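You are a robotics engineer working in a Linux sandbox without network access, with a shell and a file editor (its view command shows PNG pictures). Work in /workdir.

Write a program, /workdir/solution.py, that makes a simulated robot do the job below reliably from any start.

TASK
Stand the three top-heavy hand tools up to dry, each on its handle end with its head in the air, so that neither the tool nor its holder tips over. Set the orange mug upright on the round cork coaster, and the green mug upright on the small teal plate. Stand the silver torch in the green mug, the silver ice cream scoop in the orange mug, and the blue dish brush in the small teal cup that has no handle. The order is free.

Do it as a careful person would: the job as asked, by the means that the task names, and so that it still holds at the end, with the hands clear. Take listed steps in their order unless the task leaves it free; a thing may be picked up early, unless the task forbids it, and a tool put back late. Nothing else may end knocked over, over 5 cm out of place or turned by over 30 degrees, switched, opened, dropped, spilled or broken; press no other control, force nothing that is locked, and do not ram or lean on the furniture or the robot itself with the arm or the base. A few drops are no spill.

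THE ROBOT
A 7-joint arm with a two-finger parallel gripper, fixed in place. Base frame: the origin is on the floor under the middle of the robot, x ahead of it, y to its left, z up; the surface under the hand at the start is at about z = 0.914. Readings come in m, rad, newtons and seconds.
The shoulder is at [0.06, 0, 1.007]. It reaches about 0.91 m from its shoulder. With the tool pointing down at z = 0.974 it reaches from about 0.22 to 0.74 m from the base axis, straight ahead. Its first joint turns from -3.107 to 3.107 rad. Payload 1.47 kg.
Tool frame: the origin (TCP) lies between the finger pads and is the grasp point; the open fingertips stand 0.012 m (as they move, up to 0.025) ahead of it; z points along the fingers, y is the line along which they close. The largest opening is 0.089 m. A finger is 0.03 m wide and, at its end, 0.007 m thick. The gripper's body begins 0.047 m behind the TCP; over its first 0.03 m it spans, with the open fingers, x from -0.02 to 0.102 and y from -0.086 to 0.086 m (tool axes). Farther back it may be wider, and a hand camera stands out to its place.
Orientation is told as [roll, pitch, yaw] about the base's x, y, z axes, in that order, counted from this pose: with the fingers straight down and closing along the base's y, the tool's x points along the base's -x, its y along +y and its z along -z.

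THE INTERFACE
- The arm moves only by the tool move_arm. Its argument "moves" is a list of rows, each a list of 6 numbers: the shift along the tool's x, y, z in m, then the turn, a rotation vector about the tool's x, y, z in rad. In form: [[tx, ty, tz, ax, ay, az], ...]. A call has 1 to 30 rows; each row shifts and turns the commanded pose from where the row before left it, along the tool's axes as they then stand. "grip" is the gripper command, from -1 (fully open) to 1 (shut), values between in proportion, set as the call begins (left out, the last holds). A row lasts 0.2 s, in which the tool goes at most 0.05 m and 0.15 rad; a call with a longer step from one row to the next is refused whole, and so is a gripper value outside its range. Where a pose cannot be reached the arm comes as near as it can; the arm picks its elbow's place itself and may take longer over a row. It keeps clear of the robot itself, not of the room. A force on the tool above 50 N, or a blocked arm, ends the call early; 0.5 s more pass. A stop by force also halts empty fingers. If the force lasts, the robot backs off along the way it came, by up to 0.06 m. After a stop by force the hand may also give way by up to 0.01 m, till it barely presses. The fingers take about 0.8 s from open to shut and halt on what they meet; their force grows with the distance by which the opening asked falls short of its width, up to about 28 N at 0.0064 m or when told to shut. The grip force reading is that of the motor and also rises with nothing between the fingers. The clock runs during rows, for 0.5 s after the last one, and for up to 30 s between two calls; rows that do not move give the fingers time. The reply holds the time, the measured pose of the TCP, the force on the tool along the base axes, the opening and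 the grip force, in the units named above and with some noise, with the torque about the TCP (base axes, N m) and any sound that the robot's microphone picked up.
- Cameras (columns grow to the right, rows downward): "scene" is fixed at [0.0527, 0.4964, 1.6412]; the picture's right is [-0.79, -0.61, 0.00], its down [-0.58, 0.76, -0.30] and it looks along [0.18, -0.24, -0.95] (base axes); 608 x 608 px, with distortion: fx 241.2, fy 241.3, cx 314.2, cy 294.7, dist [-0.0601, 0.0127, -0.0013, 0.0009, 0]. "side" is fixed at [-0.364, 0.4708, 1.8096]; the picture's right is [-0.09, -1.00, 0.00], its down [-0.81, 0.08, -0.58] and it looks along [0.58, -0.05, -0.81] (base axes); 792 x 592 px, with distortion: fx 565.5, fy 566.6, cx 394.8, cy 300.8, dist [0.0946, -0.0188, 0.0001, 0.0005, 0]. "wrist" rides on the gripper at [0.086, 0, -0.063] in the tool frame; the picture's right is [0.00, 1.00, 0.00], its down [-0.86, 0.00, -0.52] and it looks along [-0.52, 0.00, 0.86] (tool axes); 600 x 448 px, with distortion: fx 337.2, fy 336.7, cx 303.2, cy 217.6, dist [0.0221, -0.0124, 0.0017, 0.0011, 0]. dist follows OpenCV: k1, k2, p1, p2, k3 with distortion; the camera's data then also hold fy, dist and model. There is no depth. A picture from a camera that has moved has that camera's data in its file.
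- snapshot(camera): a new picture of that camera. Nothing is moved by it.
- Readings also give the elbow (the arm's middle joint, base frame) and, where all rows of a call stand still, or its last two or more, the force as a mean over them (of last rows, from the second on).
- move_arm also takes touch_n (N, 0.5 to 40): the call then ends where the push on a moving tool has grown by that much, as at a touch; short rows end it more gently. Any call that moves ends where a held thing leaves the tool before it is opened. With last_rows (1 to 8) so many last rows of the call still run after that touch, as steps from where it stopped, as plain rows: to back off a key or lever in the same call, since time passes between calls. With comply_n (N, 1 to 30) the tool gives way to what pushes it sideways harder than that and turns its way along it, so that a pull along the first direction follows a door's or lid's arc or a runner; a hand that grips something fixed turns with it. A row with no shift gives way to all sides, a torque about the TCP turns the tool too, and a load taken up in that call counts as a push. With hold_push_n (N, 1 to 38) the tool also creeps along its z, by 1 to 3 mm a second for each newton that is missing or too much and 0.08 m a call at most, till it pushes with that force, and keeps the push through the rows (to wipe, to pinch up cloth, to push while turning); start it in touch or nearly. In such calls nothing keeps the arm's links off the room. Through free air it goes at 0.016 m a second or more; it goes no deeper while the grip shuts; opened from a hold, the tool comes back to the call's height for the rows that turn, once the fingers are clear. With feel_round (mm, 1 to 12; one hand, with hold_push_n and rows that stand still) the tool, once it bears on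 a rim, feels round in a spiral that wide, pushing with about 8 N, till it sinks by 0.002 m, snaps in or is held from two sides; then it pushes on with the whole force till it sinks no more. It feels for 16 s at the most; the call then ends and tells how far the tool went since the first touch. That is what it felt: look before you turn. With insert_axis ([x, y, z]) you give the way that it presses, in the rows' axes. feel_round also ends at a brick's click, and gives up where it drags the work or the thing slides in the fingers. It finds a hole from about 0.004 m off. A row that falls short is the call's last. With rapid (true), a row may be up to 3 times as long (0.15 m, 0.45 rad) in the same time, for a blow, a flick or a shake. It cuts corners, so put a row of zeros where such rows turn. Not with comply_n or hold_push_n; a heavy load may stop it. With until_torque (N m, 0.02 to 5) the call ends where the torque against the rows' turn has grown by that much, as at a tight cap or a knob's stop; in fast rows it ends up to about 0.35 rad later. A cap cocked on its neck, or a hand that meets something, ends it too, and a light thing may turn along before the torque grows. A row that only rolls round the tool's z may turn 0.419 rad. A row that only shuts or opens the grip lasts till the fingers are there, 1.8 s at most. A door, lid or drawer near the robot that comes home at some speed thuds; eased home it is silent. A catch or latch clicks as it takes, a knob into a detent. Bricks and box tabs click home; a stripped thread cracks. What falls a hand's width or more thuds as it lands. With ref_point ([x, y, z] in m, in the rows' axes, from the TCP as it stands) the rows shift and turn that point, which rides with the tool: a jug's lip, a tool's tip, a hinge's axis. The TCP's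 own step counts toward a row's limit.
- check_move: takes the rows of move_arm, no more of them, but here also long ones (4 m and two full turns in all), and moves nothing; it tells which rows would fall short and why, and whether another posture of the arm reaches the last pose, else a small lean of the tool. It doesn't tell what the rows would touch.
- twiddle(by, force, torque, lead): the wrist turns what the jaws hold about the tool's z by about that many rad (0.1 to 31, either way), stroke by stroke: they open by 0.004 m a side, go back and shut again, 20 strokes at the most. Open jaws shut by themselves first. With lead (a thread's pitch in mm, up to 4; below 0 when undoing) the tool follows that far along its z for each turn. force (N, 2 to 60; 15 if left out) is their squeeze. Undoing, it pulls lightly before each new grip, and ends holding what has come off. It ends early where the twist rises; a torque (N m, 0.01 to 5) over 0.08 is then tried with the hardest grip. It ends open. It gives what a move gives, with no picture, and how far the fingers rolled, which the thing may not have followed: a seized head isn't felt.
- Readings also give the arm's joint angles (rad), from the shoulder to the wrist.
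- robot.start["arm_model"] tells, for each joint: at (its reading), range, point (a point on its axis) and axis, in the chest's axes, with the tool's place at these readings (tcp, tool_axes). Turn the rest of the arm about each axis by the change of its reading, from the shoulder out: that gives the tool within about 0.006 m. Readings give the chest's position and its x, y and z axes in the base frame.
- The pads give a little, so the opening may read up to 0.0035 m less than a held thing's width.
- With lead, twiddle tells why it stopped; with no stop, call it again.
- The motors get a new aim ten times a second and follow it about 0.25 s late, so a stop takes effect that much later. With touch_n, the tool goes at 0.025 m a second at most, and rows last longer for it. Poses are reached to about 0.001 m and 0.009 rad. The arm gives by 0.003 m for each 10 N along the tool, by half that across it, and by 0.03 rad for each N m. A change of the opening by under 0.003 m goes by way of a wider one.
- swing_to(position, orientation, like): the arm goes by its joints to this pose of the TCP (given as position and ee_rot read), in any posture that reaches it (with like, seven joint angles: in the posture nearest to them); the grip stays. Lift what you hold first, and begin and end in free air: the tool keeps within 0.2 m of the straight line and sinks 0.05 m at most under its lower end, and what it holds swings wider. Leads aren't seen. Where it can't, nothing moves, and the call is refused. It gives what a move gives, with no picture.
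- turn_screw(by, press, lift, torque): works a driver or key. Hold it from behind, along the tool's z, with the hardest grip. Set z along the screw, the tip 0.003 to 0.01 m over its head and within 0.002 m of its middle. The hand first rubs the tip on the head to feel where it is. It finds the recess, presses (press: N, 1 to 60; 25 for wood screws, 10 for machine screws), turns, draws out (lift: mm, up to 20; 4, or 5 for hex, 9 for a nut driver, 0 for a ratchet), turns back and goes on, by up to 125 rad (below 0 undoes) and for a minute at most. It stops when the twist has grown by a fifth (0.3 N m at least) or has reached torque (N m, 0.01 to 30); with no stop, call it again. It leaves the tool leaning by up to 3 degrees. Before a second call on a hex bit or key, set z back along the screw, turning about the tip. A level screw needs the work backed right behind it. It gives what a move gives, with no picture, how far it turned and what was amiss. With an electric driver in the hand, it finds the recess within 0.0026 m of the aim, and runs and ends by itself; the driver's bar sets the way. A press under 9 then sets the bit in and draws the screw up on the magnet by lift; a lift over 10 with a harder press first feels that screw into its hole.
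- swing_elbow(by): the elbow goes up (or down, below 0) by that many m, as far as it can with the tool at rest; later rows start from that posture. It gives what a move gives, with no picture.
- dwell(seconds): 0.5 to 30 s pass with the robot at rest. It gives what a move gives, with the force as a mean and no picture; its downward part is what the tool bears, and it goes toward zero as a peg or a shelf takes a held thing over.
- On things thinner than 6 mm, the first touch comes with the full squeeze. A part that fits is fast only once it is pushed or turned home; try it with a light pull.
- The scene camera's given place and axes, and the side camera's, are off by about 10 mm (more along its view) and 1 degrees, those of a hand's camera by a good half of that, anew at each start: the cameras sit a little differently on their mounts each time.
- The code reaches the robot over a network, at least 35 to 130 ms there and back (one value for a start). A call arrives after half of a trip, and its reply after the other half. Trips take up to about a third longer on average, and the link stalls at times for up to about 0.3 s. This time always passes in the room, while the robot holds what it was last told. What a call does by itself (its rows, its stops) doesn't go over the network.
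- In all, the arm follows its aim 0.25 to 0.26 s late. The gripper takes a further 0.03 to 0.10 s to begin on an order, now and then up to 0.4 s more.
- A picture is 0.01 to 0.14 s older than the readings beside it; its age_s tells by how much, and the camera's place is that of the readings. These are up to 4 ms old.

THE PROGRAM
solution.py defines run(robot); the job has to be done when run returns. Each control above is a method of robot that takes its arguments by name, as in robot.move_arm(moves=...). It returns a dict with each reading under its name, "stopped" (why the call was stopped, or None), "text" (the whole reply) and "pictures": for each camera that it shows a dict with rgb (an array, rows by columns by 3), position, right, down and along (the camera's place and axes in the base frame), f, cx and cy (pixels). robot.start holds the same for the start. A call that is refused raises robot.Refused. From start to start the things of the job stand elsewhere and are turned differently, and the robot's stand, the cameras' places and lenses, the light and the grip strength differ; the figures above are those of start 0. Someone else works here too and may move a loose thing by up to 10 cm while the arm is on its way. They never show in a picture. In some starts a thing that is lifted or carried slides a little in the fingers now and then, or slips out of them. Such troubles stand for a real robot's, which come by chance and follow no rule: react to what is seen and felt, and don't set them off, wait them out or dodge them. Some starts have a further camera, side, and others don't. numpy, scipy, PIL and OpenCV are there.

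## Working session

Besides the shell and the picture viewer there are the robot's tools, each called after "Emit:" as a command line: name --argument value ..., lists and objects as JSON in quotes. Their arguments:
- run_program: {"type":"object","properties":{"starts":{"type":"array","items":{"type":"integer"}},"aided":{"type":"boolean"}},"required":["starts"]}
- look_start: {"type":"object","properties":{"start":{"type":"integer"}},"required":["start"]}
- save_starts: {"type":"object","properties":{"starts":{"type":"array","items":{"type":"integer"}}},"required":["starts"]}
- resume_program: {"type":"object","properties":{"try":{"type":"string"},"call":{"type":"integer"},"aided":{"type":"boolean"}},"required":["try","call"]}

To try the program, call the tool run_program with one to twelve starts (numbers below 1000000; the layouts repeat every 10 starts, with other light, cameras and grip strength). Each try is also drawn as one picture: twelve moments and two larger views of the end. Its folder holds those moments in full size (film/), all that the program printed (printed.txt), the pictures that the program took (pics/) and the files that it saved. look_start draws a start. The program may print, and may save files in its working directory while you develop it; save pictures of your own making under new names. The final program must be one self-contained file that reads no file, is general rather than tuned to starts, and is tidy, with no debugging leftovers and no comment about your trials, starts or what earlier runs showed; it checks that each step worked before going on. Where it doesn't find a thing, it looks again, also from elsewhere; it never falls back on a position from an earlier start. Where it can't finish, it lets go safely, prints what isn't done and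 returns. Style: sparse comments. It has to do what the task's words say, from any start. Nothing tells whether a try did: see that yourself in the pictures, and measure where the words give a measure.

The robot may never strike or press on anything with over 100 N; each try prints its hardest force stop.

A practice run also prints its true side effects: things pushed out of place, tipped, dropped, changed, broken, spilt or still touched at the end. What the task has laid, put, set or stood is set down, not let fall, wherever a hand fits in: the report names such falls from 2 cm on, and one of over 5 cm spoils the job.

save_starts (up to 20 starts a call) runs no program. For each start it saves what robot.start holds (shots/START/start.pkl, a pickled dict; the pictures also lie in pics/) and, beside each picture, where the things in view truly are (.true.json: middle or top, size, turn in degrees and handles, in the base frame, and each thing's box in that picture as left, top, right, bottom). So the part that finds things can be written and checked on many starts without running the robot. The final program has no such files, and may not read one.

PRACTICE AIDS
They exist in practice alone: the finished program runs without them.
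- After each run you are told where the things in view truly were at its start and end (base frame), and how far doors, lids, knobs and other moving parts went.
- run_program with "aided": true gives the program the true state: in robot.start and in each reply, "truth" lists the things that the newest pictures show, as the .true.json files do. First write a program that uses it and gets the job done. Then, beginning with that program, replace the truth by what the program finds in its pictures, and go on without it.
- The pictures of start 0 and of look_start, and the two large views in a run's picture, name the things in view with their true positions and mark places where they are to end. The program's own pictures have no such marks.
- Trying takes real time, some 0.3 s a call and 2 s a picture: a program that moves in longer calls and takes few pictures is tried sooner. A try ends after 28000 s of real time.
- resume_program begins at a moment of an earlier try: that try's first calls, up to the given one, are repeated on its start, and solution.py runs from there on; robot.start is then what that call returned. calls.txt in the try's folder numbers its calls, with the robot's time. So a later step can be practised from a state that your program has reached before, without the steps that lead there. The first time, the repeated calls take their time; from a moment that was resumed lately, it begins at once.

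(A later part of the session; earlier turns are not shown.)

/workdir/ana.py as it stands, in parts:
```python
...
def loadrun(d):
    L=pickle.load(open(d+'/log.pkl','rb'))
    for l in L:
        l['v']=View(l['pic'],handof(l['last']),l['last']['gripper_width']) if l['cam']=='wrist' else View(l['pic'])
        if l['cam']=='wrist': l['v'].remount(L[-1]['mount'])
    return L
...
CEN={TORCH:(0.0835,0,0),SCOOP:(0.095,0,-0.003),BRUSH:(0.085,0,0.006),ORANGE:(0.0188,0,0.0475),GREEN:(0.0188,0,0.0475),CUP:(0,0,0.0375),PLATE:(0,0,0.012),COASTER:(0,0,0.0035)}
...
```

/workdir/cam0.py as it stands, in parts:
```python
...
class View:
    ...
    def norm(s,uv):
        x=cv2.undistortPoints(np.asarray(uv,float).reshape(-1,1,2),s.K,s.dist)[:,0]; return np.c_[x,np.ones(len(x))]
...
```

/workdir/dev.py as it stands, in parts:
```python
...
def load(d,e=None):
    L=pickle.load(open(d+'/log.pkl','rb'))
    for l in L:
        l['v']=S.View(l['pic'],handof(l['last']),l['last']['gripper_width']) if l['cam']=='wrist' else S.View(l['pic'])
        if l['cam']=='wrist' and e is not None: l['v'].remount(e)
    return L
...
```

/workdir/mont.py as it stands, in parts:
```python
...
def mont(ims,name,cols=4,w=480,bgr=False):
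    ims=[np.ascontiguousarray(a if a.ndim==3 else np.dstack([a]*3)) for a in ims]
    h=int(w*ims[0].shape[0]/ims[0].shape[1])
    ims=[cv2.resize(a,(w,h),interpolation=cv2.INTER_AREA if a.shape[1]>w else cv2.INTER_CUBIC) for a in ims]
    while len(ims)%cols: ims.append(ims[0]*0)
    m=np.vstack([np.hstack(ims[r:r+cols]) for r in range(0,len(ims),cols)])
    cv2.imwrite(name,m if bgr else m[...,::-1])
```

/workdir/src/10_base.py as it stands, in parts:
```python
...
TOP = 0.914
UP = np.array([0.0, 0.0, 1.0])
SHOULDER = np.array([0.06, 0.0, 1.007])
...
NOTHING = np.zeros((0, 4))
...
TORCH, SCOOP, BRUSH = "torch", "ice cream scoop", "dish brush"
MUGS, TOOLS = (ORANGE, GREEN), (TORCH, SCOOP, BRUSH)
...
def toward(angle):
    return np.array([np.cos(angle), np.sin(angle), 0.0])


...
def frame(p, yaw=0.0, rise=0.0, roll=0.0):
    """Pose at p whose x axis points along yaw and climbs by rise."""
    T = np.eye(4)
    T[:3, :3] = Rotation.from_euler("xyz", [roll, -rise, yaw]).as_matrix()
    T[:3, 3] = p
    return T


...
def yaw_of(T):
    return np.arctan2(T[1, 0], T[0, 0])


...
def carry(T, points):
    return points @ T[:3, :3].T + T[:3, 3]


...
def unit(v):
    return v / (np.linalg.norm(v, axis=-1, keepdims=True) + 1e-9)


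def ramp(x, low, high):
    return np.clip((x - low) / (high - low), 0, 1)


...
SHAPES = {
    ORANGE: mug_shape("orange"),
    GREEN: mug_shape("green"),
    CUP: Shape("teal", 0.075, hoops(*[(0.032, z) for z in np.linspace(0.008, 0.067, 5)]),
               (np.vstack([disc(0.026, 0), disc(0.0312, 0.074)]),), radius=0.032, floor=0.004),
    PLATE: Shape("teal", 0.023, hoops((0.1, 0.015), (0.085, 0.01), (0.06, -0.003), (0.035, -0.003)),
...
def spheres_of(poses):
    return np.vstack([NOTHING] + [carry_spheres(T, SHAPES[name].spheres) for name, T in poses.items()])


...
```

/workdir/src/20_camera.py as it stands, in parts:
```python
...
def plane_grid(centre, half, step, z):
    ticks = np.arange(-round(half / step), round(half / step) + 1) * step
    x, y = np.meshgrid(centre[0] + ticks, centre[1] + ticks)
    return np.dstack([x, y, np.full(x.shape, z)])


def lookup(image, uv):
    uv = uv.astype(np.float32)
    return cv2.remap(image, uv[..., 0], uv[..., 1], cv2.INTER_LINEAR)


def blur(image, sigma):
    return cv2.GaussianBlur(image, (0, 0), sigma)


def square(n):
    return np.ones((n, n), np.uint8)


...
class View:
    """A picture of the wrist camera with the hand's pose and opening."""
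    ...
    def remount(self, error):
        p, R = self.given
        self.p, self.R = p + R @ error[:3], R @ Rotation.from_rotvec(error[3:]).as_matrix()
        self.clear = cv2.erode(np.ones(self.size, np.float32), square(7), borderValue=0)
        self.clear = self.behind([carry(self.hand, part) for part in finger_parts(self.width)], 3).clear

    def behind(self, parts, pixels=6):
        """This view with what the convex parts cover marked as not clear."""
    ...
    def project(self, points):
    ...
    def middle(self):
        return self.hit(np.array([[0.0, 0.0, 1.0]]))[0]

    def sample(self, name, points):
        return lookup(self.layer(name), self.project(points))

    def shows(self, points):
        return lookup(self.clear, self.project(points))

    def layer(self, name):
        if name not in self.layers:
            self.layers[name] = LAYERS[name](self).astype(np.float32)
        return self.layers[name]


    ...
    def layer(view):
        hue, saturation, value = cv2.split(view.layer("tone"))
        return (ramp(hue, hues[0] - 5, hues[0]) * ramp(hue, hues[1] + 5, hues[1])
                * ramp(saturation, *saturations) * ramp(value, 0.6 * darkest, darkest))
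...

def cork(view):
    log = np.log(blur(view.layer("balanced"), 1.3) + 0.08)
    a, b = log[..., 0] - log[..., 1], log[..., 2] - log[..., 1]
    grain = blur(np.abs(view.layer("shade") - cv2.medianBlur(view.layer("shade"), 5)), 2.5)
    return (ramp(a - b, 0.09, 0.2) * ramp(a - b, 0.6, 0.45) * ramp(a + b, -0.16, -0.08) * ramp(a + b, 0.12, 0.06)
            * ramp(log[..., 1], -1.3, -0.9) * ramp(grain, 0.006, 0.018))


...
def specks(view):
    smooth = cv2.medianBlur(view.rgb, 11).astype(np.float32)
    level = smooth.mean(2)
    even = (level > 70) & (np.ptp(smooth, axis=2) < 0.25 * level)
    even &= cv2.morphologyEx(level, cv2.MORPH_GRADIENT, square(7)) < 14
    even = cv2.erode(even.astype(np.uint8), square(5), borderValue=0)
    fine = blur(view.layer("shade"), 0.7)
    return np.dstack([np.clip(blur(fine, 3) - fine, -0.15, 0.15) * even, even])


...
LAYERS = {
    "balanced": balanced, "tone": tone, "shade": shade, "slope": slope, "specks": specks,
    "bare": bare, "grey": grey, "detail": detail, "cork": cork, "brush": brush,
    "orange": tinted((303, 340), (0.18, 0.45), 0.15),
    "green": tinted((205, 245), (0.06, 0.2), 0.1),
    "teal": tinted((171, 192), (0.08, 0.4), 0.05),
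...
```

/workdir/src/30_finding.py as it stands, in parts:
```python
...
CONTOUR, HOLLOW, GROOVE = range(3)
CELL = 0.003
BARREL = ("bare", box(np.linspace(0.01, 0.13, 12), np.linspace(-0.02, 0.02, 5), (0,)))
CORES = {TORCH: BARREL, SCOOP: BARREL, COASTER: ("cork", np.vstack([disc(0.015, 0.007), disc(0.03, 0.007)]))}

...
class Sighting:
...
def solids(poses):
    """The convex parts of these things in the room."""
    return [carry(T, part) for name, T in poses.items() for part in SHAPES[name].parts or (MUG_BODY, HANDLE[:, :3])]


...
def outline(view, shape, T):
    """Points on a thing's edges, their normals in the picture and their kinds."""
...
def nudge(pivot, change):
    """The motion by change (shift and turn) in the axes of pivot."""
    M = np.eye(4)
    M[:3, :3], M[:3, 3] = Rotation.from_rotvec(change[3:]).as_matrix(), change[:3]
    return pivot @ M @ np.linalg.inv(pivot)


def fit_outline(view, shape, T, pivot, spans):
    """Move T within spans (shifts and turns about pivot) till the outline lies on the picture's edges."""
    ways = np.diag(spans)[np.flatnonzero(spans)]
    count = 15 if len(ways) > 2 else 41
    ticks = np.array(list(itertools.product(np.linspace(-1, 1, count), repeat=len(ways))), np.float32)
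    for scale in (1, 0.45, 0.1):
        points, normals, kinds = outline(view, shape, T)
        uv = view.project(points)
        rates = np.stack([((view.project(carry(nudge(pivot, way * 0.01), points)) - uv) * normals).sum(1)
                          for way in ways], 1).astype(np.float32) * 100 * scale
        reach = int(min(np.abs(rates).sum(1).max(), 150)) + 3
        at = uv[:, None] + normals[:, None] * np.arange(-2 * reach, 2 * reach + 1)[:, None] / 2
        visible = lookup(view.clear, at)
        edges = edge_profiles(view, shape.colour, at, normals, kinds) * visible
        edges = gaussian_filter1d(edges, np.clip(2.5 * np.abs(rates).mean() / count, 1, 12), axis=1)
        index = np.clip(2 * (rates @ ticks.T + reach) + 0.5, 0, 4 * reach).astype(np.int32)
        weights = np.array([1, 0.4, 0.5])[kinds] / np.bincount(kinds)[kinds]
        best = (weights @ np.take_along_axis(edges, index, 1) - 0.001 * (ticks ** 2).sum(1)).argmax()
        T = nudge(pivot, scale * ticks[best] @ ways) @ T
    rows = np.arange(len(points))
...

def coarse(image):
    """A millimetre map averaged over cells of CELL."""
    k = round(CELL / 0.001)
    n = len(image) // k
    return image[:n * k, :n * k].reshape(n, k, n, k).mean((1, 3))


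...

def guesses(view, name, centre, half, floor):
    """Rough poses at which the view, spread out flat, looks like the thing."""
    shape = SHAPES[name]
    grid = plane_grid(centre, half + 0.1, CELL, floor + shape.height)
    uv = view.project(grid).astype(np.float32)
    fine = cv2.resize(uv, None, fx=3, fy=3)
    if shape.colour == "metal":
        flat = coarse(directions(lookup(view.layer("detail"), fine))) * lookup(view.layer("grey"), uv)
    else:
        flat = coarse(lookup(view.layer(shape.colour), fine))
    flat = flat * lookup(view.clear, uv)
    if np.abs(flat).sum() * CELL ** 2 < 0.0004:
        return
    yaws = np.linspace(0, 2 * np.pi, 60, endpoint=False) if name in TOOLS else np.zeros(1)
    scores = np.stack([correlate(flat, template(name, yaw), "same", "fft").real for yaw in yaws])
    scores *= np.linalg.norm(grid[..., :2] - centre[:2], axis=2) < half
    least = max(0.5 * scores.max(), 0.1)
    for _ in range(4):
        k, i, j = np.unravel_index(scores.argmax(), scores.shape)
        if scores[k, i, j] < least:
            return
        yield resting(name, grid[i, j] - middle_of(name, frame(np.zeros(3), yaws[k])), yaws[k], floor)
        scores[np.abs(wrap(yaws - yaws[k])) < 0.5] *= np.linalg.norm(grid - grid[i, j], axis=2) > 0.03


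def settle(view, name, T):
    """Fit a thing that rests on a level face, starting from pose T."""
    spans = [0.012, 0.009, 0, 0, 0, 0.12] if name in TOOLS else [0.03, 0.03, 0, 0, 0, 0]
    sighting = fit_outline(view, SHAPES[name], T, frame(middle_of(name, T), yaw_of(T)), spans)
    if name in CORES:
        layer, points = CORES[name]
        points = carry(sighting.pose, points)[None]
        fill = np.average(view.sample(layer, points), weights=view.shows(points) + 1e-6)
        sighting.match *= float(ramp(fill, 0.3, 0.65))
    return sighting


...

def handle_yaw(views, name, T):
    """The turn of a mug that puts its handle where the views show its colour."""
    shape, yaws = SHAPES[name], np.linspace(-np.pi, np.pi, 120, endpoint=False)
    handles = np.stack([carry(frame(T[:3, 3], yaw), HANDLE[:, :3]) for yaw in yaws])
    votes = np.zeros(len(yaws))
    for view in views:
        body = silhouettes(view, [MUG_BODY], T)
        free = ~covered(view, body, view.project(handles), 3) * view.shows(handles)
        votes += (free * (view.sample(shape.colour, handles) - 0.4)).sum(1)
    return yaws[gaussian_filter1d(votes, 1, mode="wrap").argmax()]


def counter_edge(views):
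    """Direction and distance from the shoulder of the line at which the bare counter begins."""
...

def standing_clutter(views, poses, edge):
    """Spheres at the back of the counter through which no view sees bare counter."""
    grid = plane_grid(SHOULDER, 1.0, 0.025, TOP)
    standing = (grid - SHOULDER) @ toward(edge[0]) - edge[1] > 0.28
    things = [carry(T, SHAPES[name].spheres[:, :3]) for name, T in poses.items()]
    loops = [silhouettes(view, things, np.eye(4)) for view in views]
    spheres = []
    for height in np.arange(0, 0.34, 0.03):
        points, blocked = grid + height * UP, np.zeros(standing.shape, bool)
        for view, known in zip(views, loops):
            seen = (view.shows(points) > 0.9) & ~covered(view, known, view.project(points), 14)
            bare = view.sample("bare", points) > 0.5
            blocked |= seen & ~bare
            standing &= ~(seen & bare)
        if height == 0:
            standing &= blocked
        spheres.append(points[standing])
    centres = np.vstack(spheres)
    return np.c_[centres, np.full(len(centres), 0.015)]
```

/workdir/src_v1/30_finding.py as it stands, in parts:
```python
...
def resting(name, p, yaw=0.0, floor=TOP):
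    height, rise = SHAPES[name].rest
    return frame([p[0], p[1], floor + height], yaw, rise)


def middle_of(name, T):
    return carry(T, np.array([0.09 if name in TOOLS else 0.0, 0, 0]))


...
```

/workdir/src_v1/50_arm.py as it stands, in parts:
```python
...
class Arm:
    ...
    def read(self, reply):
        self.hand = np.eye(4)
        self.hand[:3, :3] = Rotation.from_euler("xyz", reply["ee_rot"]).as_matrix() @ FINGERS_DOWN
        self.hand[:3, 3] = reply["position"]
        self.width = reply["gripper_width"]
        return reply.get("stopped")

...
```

View /workdir/v/a.png

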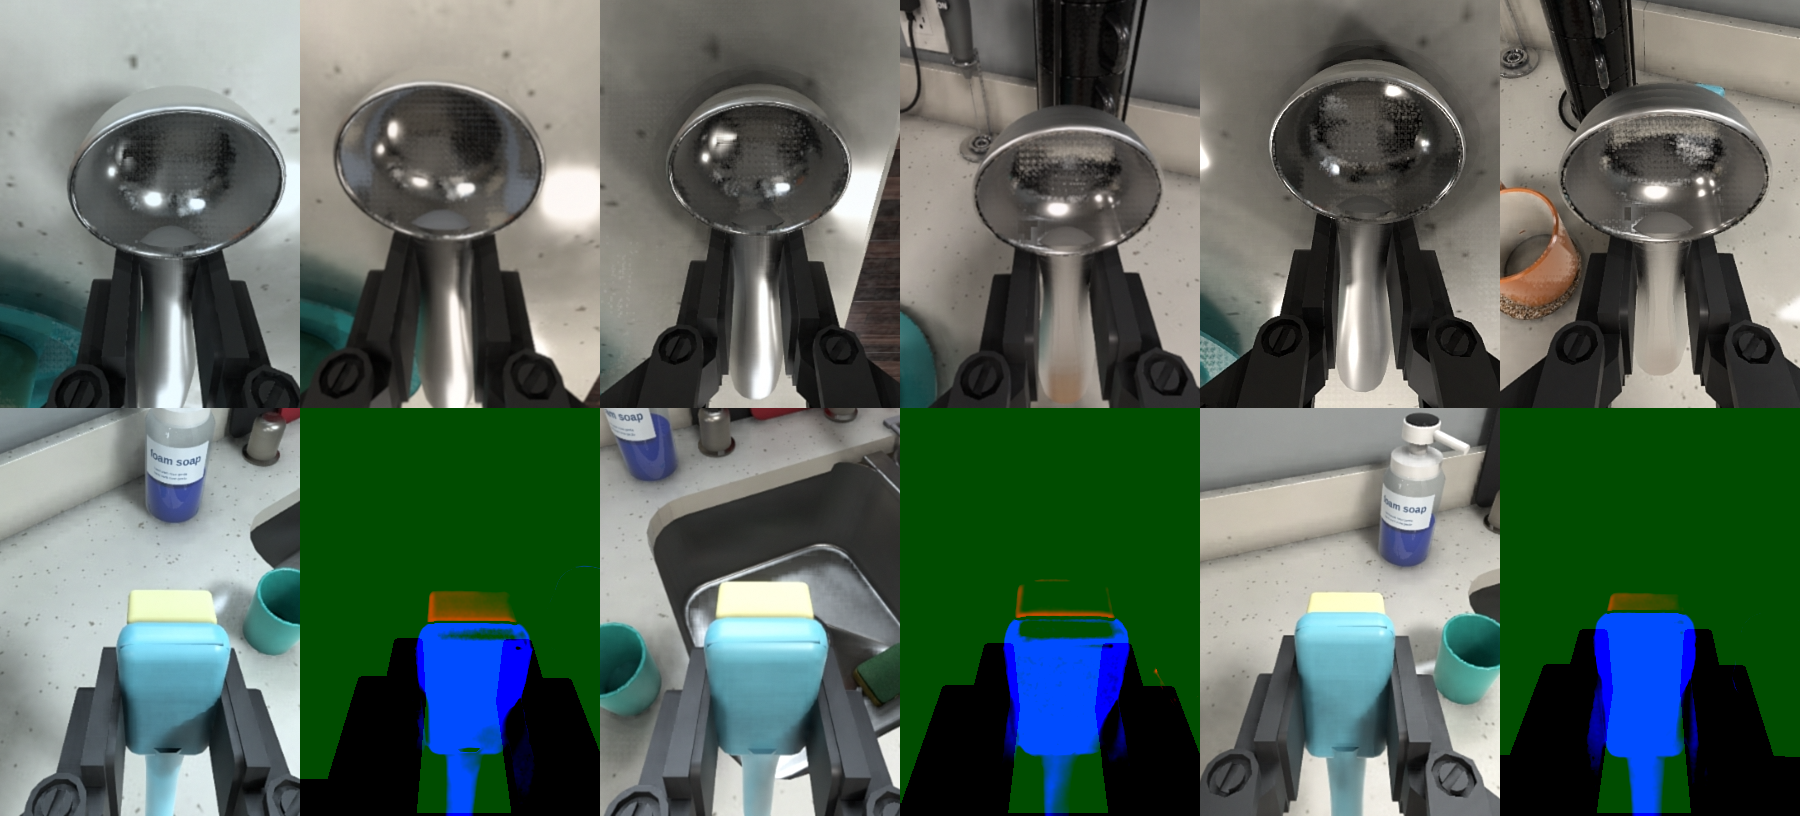

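```bash
cd /workdir; cat > t9.py <<'E'
from ana import *
import itertools
D=pickle.load(open('H.pkl','rb'))
def sharp(view):
    log=blur(np.log(view.layer("balanced")+0.15),1.0)
    return log-blur(log,4)*0
LAYERS['sharp']=sharp
PRIOR=np.array([0.008,0.002,0.008,0.1,0.15,0.03])
def track(view,shape,T0,change):
    pivot=view.hand.copy(); pivot[:3,3]=carry(T0,np.array([(np.linalg.inv(T0)@view.hand)[0,3],0,0]))
    change=np.array(change,float)
    for sigma in (8,6,4,3,2,1.5,1.5):
        T=nudge(pivot,change)@T0
        points,normals,kinds=outline(view,shape,T)
        uv=view.project(points)
        rates=np.stack([((view.project(carry(nudge(pivot,change+way*.01)@np.linalg.inv(nudge(pivot,change)),points))-uv)*normals).sum(1) for way in np.diag(PRIOR)],1)*100
        k=np.linspace(-2.5,2.5,41)*sigma
        at=uv[:,None]+normals[:,None]*k[:,None]
        n=normals[:,None]; tn=n[...,::-1]*[1,-1]
        im=view.layer('sharp')
        ac=np.abs(lookup(im,at+n)-lookup(im,at-n)).max(-1); al=np.abs(lookup(im,at+tn)-lookup(im,at-tn)).max(-1)
        e=np.maximum(ac-al,0); inside=lookup(view.clear,at)
        e=e/(e+HALF)*inside
        w=e**2*np.exp(-.5*(k/sigma)**2)
        W=w.sum(1)+1e-9; off=w@k/W; W=W/(W+0.5)*KW[kinds]
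        A=rates.T@(rates*W[:,None])/sigma**2*GAIN+np.eye(6); b=rates.T@(W*off)/sigma**2*GAIN-change/PRIOR
        change+=np.linalg.solve(A,b)*PRIOR*OVER
    seen=inside[:,20]>.5
    strength=(e*np.exp(-.5*(k/2.5)**2)).max(1)
    return np.average(strength,weights=seen*KW[kinds])-PEN*np.sum((change/PRIOR)**2),change,nudge(pivot,change)@T0
HALF=.08;GAIN=.5;PEN=.01;OVER=1.3;KW=np.array([1,2,1.])
def in_hand(view,name,T):
    view.clear=cv2.erode(np.ones(view.size,np.float32),square(7),borderValue=0)
    return max((track(view,SHAPES[name],T,[x,0,z,0,a,0]) for x,z,a in itertools.product((0,-.007),(0,.007),(0,.14,-.14))),key=lambda r:r[0])
rng=np.random.default_rng(0)
if __name__=='__main__':
  for n in TOOLS:
    out=[];t0=time.time();c=[d for d in D if d['name']==n and not ('set_down' in d['tag']) and d['id'] not in('11/40','11/41','12/64','12/65','10/63','10/64','10/65','10/66','t1/28')]
    for d in c:
        v=View(d['pic'],d['hand'],d['width']); v.remount(d['mount']); T=d['hand']@d['grip']
        if len(sys.argv)>1: T=nudge(v.hand,[rng.uniform(-.002,.01),0,rng.uniform(-.01,.002),0,rng.uniform(-.2,.2),0])@T
        sc,ch,P=in_hand(v,n,T)
        e=v.hand[:3,:3].T@(d['t']['centre']-carry(P,np.array(CEN[n])))*1000
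        dt=d['t']['tilt']-np.degrees(np.arccos(min(P[2,2],1)))
        out.append((*e,dt,sc))
        if np.linalg.norm(e)>7: print(n[:5],d['id'],e.round(),round(dt),ch.round(3),round(sc,2))
    out=np.array(out); print(n,len(c),'mean',out.mean(0),'std',out.std(0),'min score',out[:,4].min(),(time.time()-t0)/len(c))
E
python t9.py | tail -40
```

```text
torch 47 mean [ 1.539 -1.048 -4.491 -3.708  0.693] std [0.826 0.791 0.711 0.536 0.031] min score 0.5902457955783927 0.8777208480429142
ice cream scoop 50 mean [ 0.008 -0.456 -3.741 -0.851  0.673] std [0.834 0.846 1.104 1.164 0.025] min score 0.6226704251186761 1.0860100555419923
dish brush 58 mean [ 1.208 -0.444 -2.749 -0.144  0.616] std [0.815 0.786 0.71  1.27  0.032] min score 0.5563759809780269 0.7631532775944677
```

```bash
cd /workdir; python t9.py p | tail -22
```

```text
torch t8/44 [ 3. -1. -7.] -3 [-0.005 -0.     0.007  0.009 -0.148  0.007] 0.57
torch 47 mean [ 1.464 -1.039 -4.425 -3.684  0.672] std [0.882 0.772 0.876 0.606 0.033] min score 0.5665443183786025 1.25377201526723
ice cream scoop 50 mean [ 0.011 -0.495 -3.521 -0.703  0.648] std [0.886 0.869 1.096 1.107 0.032] min score 0.5364757027447412 1.138736171722412
dish brush 58 mean [ 1.131 -0.438 -2.615 -0.096  0.598] std [0.87  0.784 0.755 1.326 0.036] min score 0.5127239837717655 0.9114510108684671
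```

```bash
cd /workdir; python - <<'E'
p='src/20_camera.py'; s=open(p).read()
s=s.replace('''def cork(view):''','''def smooth(view):
    return blur(np.log(view.layer("balanced") + 0.15), 1.0)


def cork(view):''')
s=s.replace('''"shade": shade, "slope"''','''"shade": shade, "smooth": smooth, "slope"''')
s=s.replace('''        self.clear = cv2.erode(np.ones(self.size, np.float32), square(7), borderValue=0)
        self.clear = self.behind(''','''        self.clear = self.whole = cv2.erode(np.ones(self.size, np.float32), square(7), borderValue=0)
        self.clear = self.behind(''')
s=s.replace('''    smooth = cv2.medianBlur(view.rgb, 11).astype(np.float32)
    level = smooth.mean(2)
    even = (level > 70) & (np.ptp(smooth, axis=2) < 0.25 * level)''','''    plain = cv2.medianBlur(view.rgb, 11).astype(np.float32)
    level = plain.mean(2)
    even = (level > 70) & (np.ptp(plain, axis=2) < 0.25 * level)''')
open(p,'w').write(s)

p='src/30_finding.py'; s=open(p).read()
s=s.replace('''def fit_outline(view, shape, T, pivot, spans):''','''def edge_rates(view, points, normals, pivot, ways):
    """By how many pixels each point moves along its normal for each way of moving about pivot."""
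    uv = view.project(points)
    return 100 * np.stack([((view.project(carry(nudge(pivot, way / 100), points)) - uv) * normals).sum(1)
                           for way in ways], 1)


def fit_outline(view, shape, T, pivot, spans):''')
s=s.replace('''        uv = view.project(points)
        rates = np.stack([((view.project(carry(nudge(pivot, way * 0.01), points)) - uv) * normals).sum(1)
                          for way in ways], 1).astype(np.float32) * 100 * scale
''','''        rates = scale * edge_rates(view, points, normals, pivot, ways).astype(np.float32)
''')
s=s.replace("at = uv[:, None] + normals[:, None] * np.arange(-2 * reach","at = view.project(points)[:, None] + normals[:, None] * np.arange(-2 * reach")
s=s.replace('''def coarse(image):''','''def snap(view, shape, start, pivot, play, change):
    """Draw a thing near the camera onto the sharp edges about it; change counts in units of play."""
    for sigma in (8, 6, 4, 3, 2, 1.5, 1.5):
        points, normals, kinds = outline(view, shape, nudge(pivot, change * play) @ start)
        rates = edge_rates(view, points, normals, pivot, np.diag(play))
        steps, n = np.linspace(-2.5, 2.5, 41) * sigma, normals[:, None]
        at = view.project(points)[:, None] + n * steps[:, None]
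        across, along = (np.abs(lookup(view.layer("smooth"), at + d) - lookup(view.layer("smooth"), at - d)).max(-1)
                         for d in (n, n[..., ::-1] * [1, -1]))
        edges, shown = np.maximum(across - along, 0), lookup(view.whole, at)
        edges *= shown / (edges + 0.08)
        pulls = edges ** 2 * np.exp(-0.5 * (steps / sigma) ** 2) + 1e-9
        worth = np.where(kinds == HOLLOW, 2, 1)
        weights = worth * pulls.sum(1) / (pulls.sum(1) + 0.5) / (2 * sigma ** 2)
        change = change + 1.3 * np.linalg.solve(rates.T * weights @ rates + np.eye(6),
                                                rates.T * weights @ (pulls @ steps / pulls.sum(1)) - change)
    strength = np.average((edges * np.exp(-0.5 * (steps / 2.5) ** 2)).max(1), weights=worth * shown[:, 20] + 1e-9)
    return Sighting(nudge(pivot, change * play) @ start, strength - 0.01 * change @ change, shown[:, 20].mean())


def in_hand(view, name, T):
    """Where a held tool is, if it may have slid or turned in the fingers since it was at T."""
    pinch = view.hand.copy()
    pinch[:3, 3] = T[:3, 3] + T[:3, 0] * ((pinch - T)[:3, 3] @ T[:3, 0])
    play = np.array([0.008, 0.002, 0.008, 0.1, 0.15, 0.03])
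    return max((snap(view, SHAPES[name], T, pinch, play, np.array([x, 0, z, 0, turn, 0]))
                for x, z, turn in itertools.product((0, -1), (0, 1), (0, 1, -1))), key=lambda s: s.match)


def coarse(image):''')
s=s.replace("def guesses(view, name, centre, half, floor):","def guesses(view, name, allowed):")
s=s.replace('''"""Rough poses at which the view, spread out flat, looks like the thing."""''','''"""Places and turns at which the view, spread out flat, looks like the thing."""''')
s=s.replace("grid = plane_grid(centre, half + 0.1, CELL, floor + shape.height)","grid = plane_grid(view.middle(), 0.46, CELL, TOP + shape.height)")
s=s.replace("scores *= np.linalg.norm(grid[..., :2] - centre[:2], axis=2) < half","scores *= (np.linalg.norm(grid - view.middle(), axis=2) < 0.36) & allowed(grid)")
s=s.replace("        yield resting(name, grid[i, j] - middle_of(name, frame(np.zeros(3), yaws[k])), yaws[k], floor)\n","        yield grid[i, j], yaws[k]\n")
i=s.index('def settle(view'); j=s.index('def handle_yaw(')
s=s[:i]+'''def bristles(view, T):
    """How well the head of the brush shows blue and yellow where it should."""
    ring = np.array([[0, 0.02], [0.014, 0.0135], [-0.014, 0.0135], [0.0115, 0], [-0.0115, 0], [0, -0.007]])
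    points = carry(T, np.stack([np.c_[np.full(6, x), ring] for x in (0.13, 0.143, 0.156)]))
    facing = ramp((unit(points - points.mean(1, keepdims=True)) * unit(view.p - points)).sum(-1), 0.45, 0.8)
    blue = view.sample("blue", points)
    return np.average(np.where(ring[:, 1] > 0.01, blue, 1 - blue), weights=facing * view.shows(points) + 1e-6)


def settle(view, name, T):
    """Fit a thing that rests on a level face, starting from pose T."""
    spans = [0.012, 0.009, 0, 0, 0, 0.12] if name in TOOLS else [0.03, 0.03, 0, 0, 0, 0]
    sighting = fit_outline(view, SHAPES[name], T, frame(middle_of(name, T), yaw_of(T)), spans)
    if name in CORES:
        layer, points = CORES[name]
        points = carry(sighting.pose, points)[None]
        sighting.match *= ramp(np.average(view.sample(layer, points), weights=view.shows(points) + 1e-6), 0.3, 0.65)
    if name == BRUSH:
        sighting.match *= 0.5 + 0.5 * ramp(bristles(view, sighting.pose), 0.2, 0.8)
    return sighting


def sightings(view, name, allowed, under):
    """The thing fitted at each likely place, in each way that it can lie there."""
    for p, yaw in guesses(view, name, allowed):
        first = settle(view, name, resting(name, p, yaw))
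        yield first
        if name in TOOLS and first.edges[CONTOUR] > 0.25:
            p, yaw = middle_of(name, first.pose), yaw_of(first.pose)
            ways = [resting(name, p, yaw, roll, spheres) for spheres in (NOTHING, under) for roll in SHAPES[name].rolls]
            yield from (settle(view, name, T) for i, T in enumerate(ways)
                        if i and not any(np.allclose(T, other) for other in ways[:i]))


def leaning(view, name, holder, base):
    """The tool fitted as it leans in its holder, every way round."""
    view = view.behind(solids({holder: base})[:1], 2)
    foot, lean = LEANING[name]
    floor = base[:3, 3] + (SHAPES[holder].floor + 0.005) * UP
    for heading, roll in itertools.product(np.arange(12) * np.pi / 6, SHAPES[name].rolls):
        T = frame(floor - foot * toward(heading), heading, np.pi / 2 - lean, roll)
        yield fit_outline(view, SHAPES[name], T, frame(floor, heading), [0, 0, 0.006, 0, 0.08, 0.27])


'''+s[j:]
s=s.replace('''CORES = {''','''LEANING = {TORCH: (0.024, 0.47), SCOOP: (0.03, 0.61), BRUSH: (0.019, 0.57)}
CORES = {''')
i=s.index('def standing_clutter')
s+='''

class Counter:
    """Where the counter is free, apart from the things of the job."""

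    def __init__(self, views, poses):
        self.edge = counter_edge(views)
        self.clutter = standing_clutter(views, poses, self.edge)
        grid = plane_grid(SHOULDER, 1.0, 0.005, TOP)
        seen = [view.behind(solids(poses), 10).shows(grid) for view in views]
        votes = sum(s * (2 * view.sample("bare", grid) - 1) for s, view in zip(seen, views))
        taken = cKDTree(spheres_of(poses)[:, :2]).query(grid[..., :2], distance_upper_bound=0.05)[0] < 0.05
        free = ((votes > 0) | taken & (votes > -0.5)) & ((grid - SHOULDER) @ toward(self.edge[0]) > self.edge[1])
        free = cv2.morphologyEx(cv2.medianBlur(free.astype(np.uint8), 7), cv2.MORPH_CLOSE, square(7))
        self.distances = 0.005 * cv2.distanceTransform(free, cv2.DIST_L2, 3)

    def room(self, points):
        """How far the points are from an edge, the sink or clutter."""
        return lookup(self.distances, np.atleast_2d((points[..., :2] - SHOULDER[:2] + 1) / 0.005)[None]
                      .reshape(-1, points.shape[-2] if points.ndim > 1 else 1, 2)).reshape(points.shape[:-1])
'''
open(p,'w').write(s)
E
cat > t10.py <<'E'
from ana import *
ims=[]
for d in sorted(glob.glob('runs/00[67]*')):
    L=loadrun(d); views=[l['v'] for l in L[:10] if l['tag']=='survey']; poses=L[len(views)]['poses']
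    t0=time.time(); c=Counter(views,poses); 
    grid=plane_grid(SHOULDER,1.0,0.005,TOP)
    im=sum(lookup(v.rgb.astype(np.float32),v.project(grid))*v.shows(grid)[...,None] for v in views)/np.maximum(sum(v.shows(grid) for v in views),1)[...,None]
    r=c.room(grid); im[(r>0)&(r<0.008)]=(255,0,0); im[np.abs(r-0.08)<0.003]=(0,0,255)
    ims.append(im.astype(np.uint8)[60:,140:][::-1])
print(time.time()-t0)
mont(ims,'v/a.png',6,300)
E
python t10.py
```

```text
2.764399290084839
```

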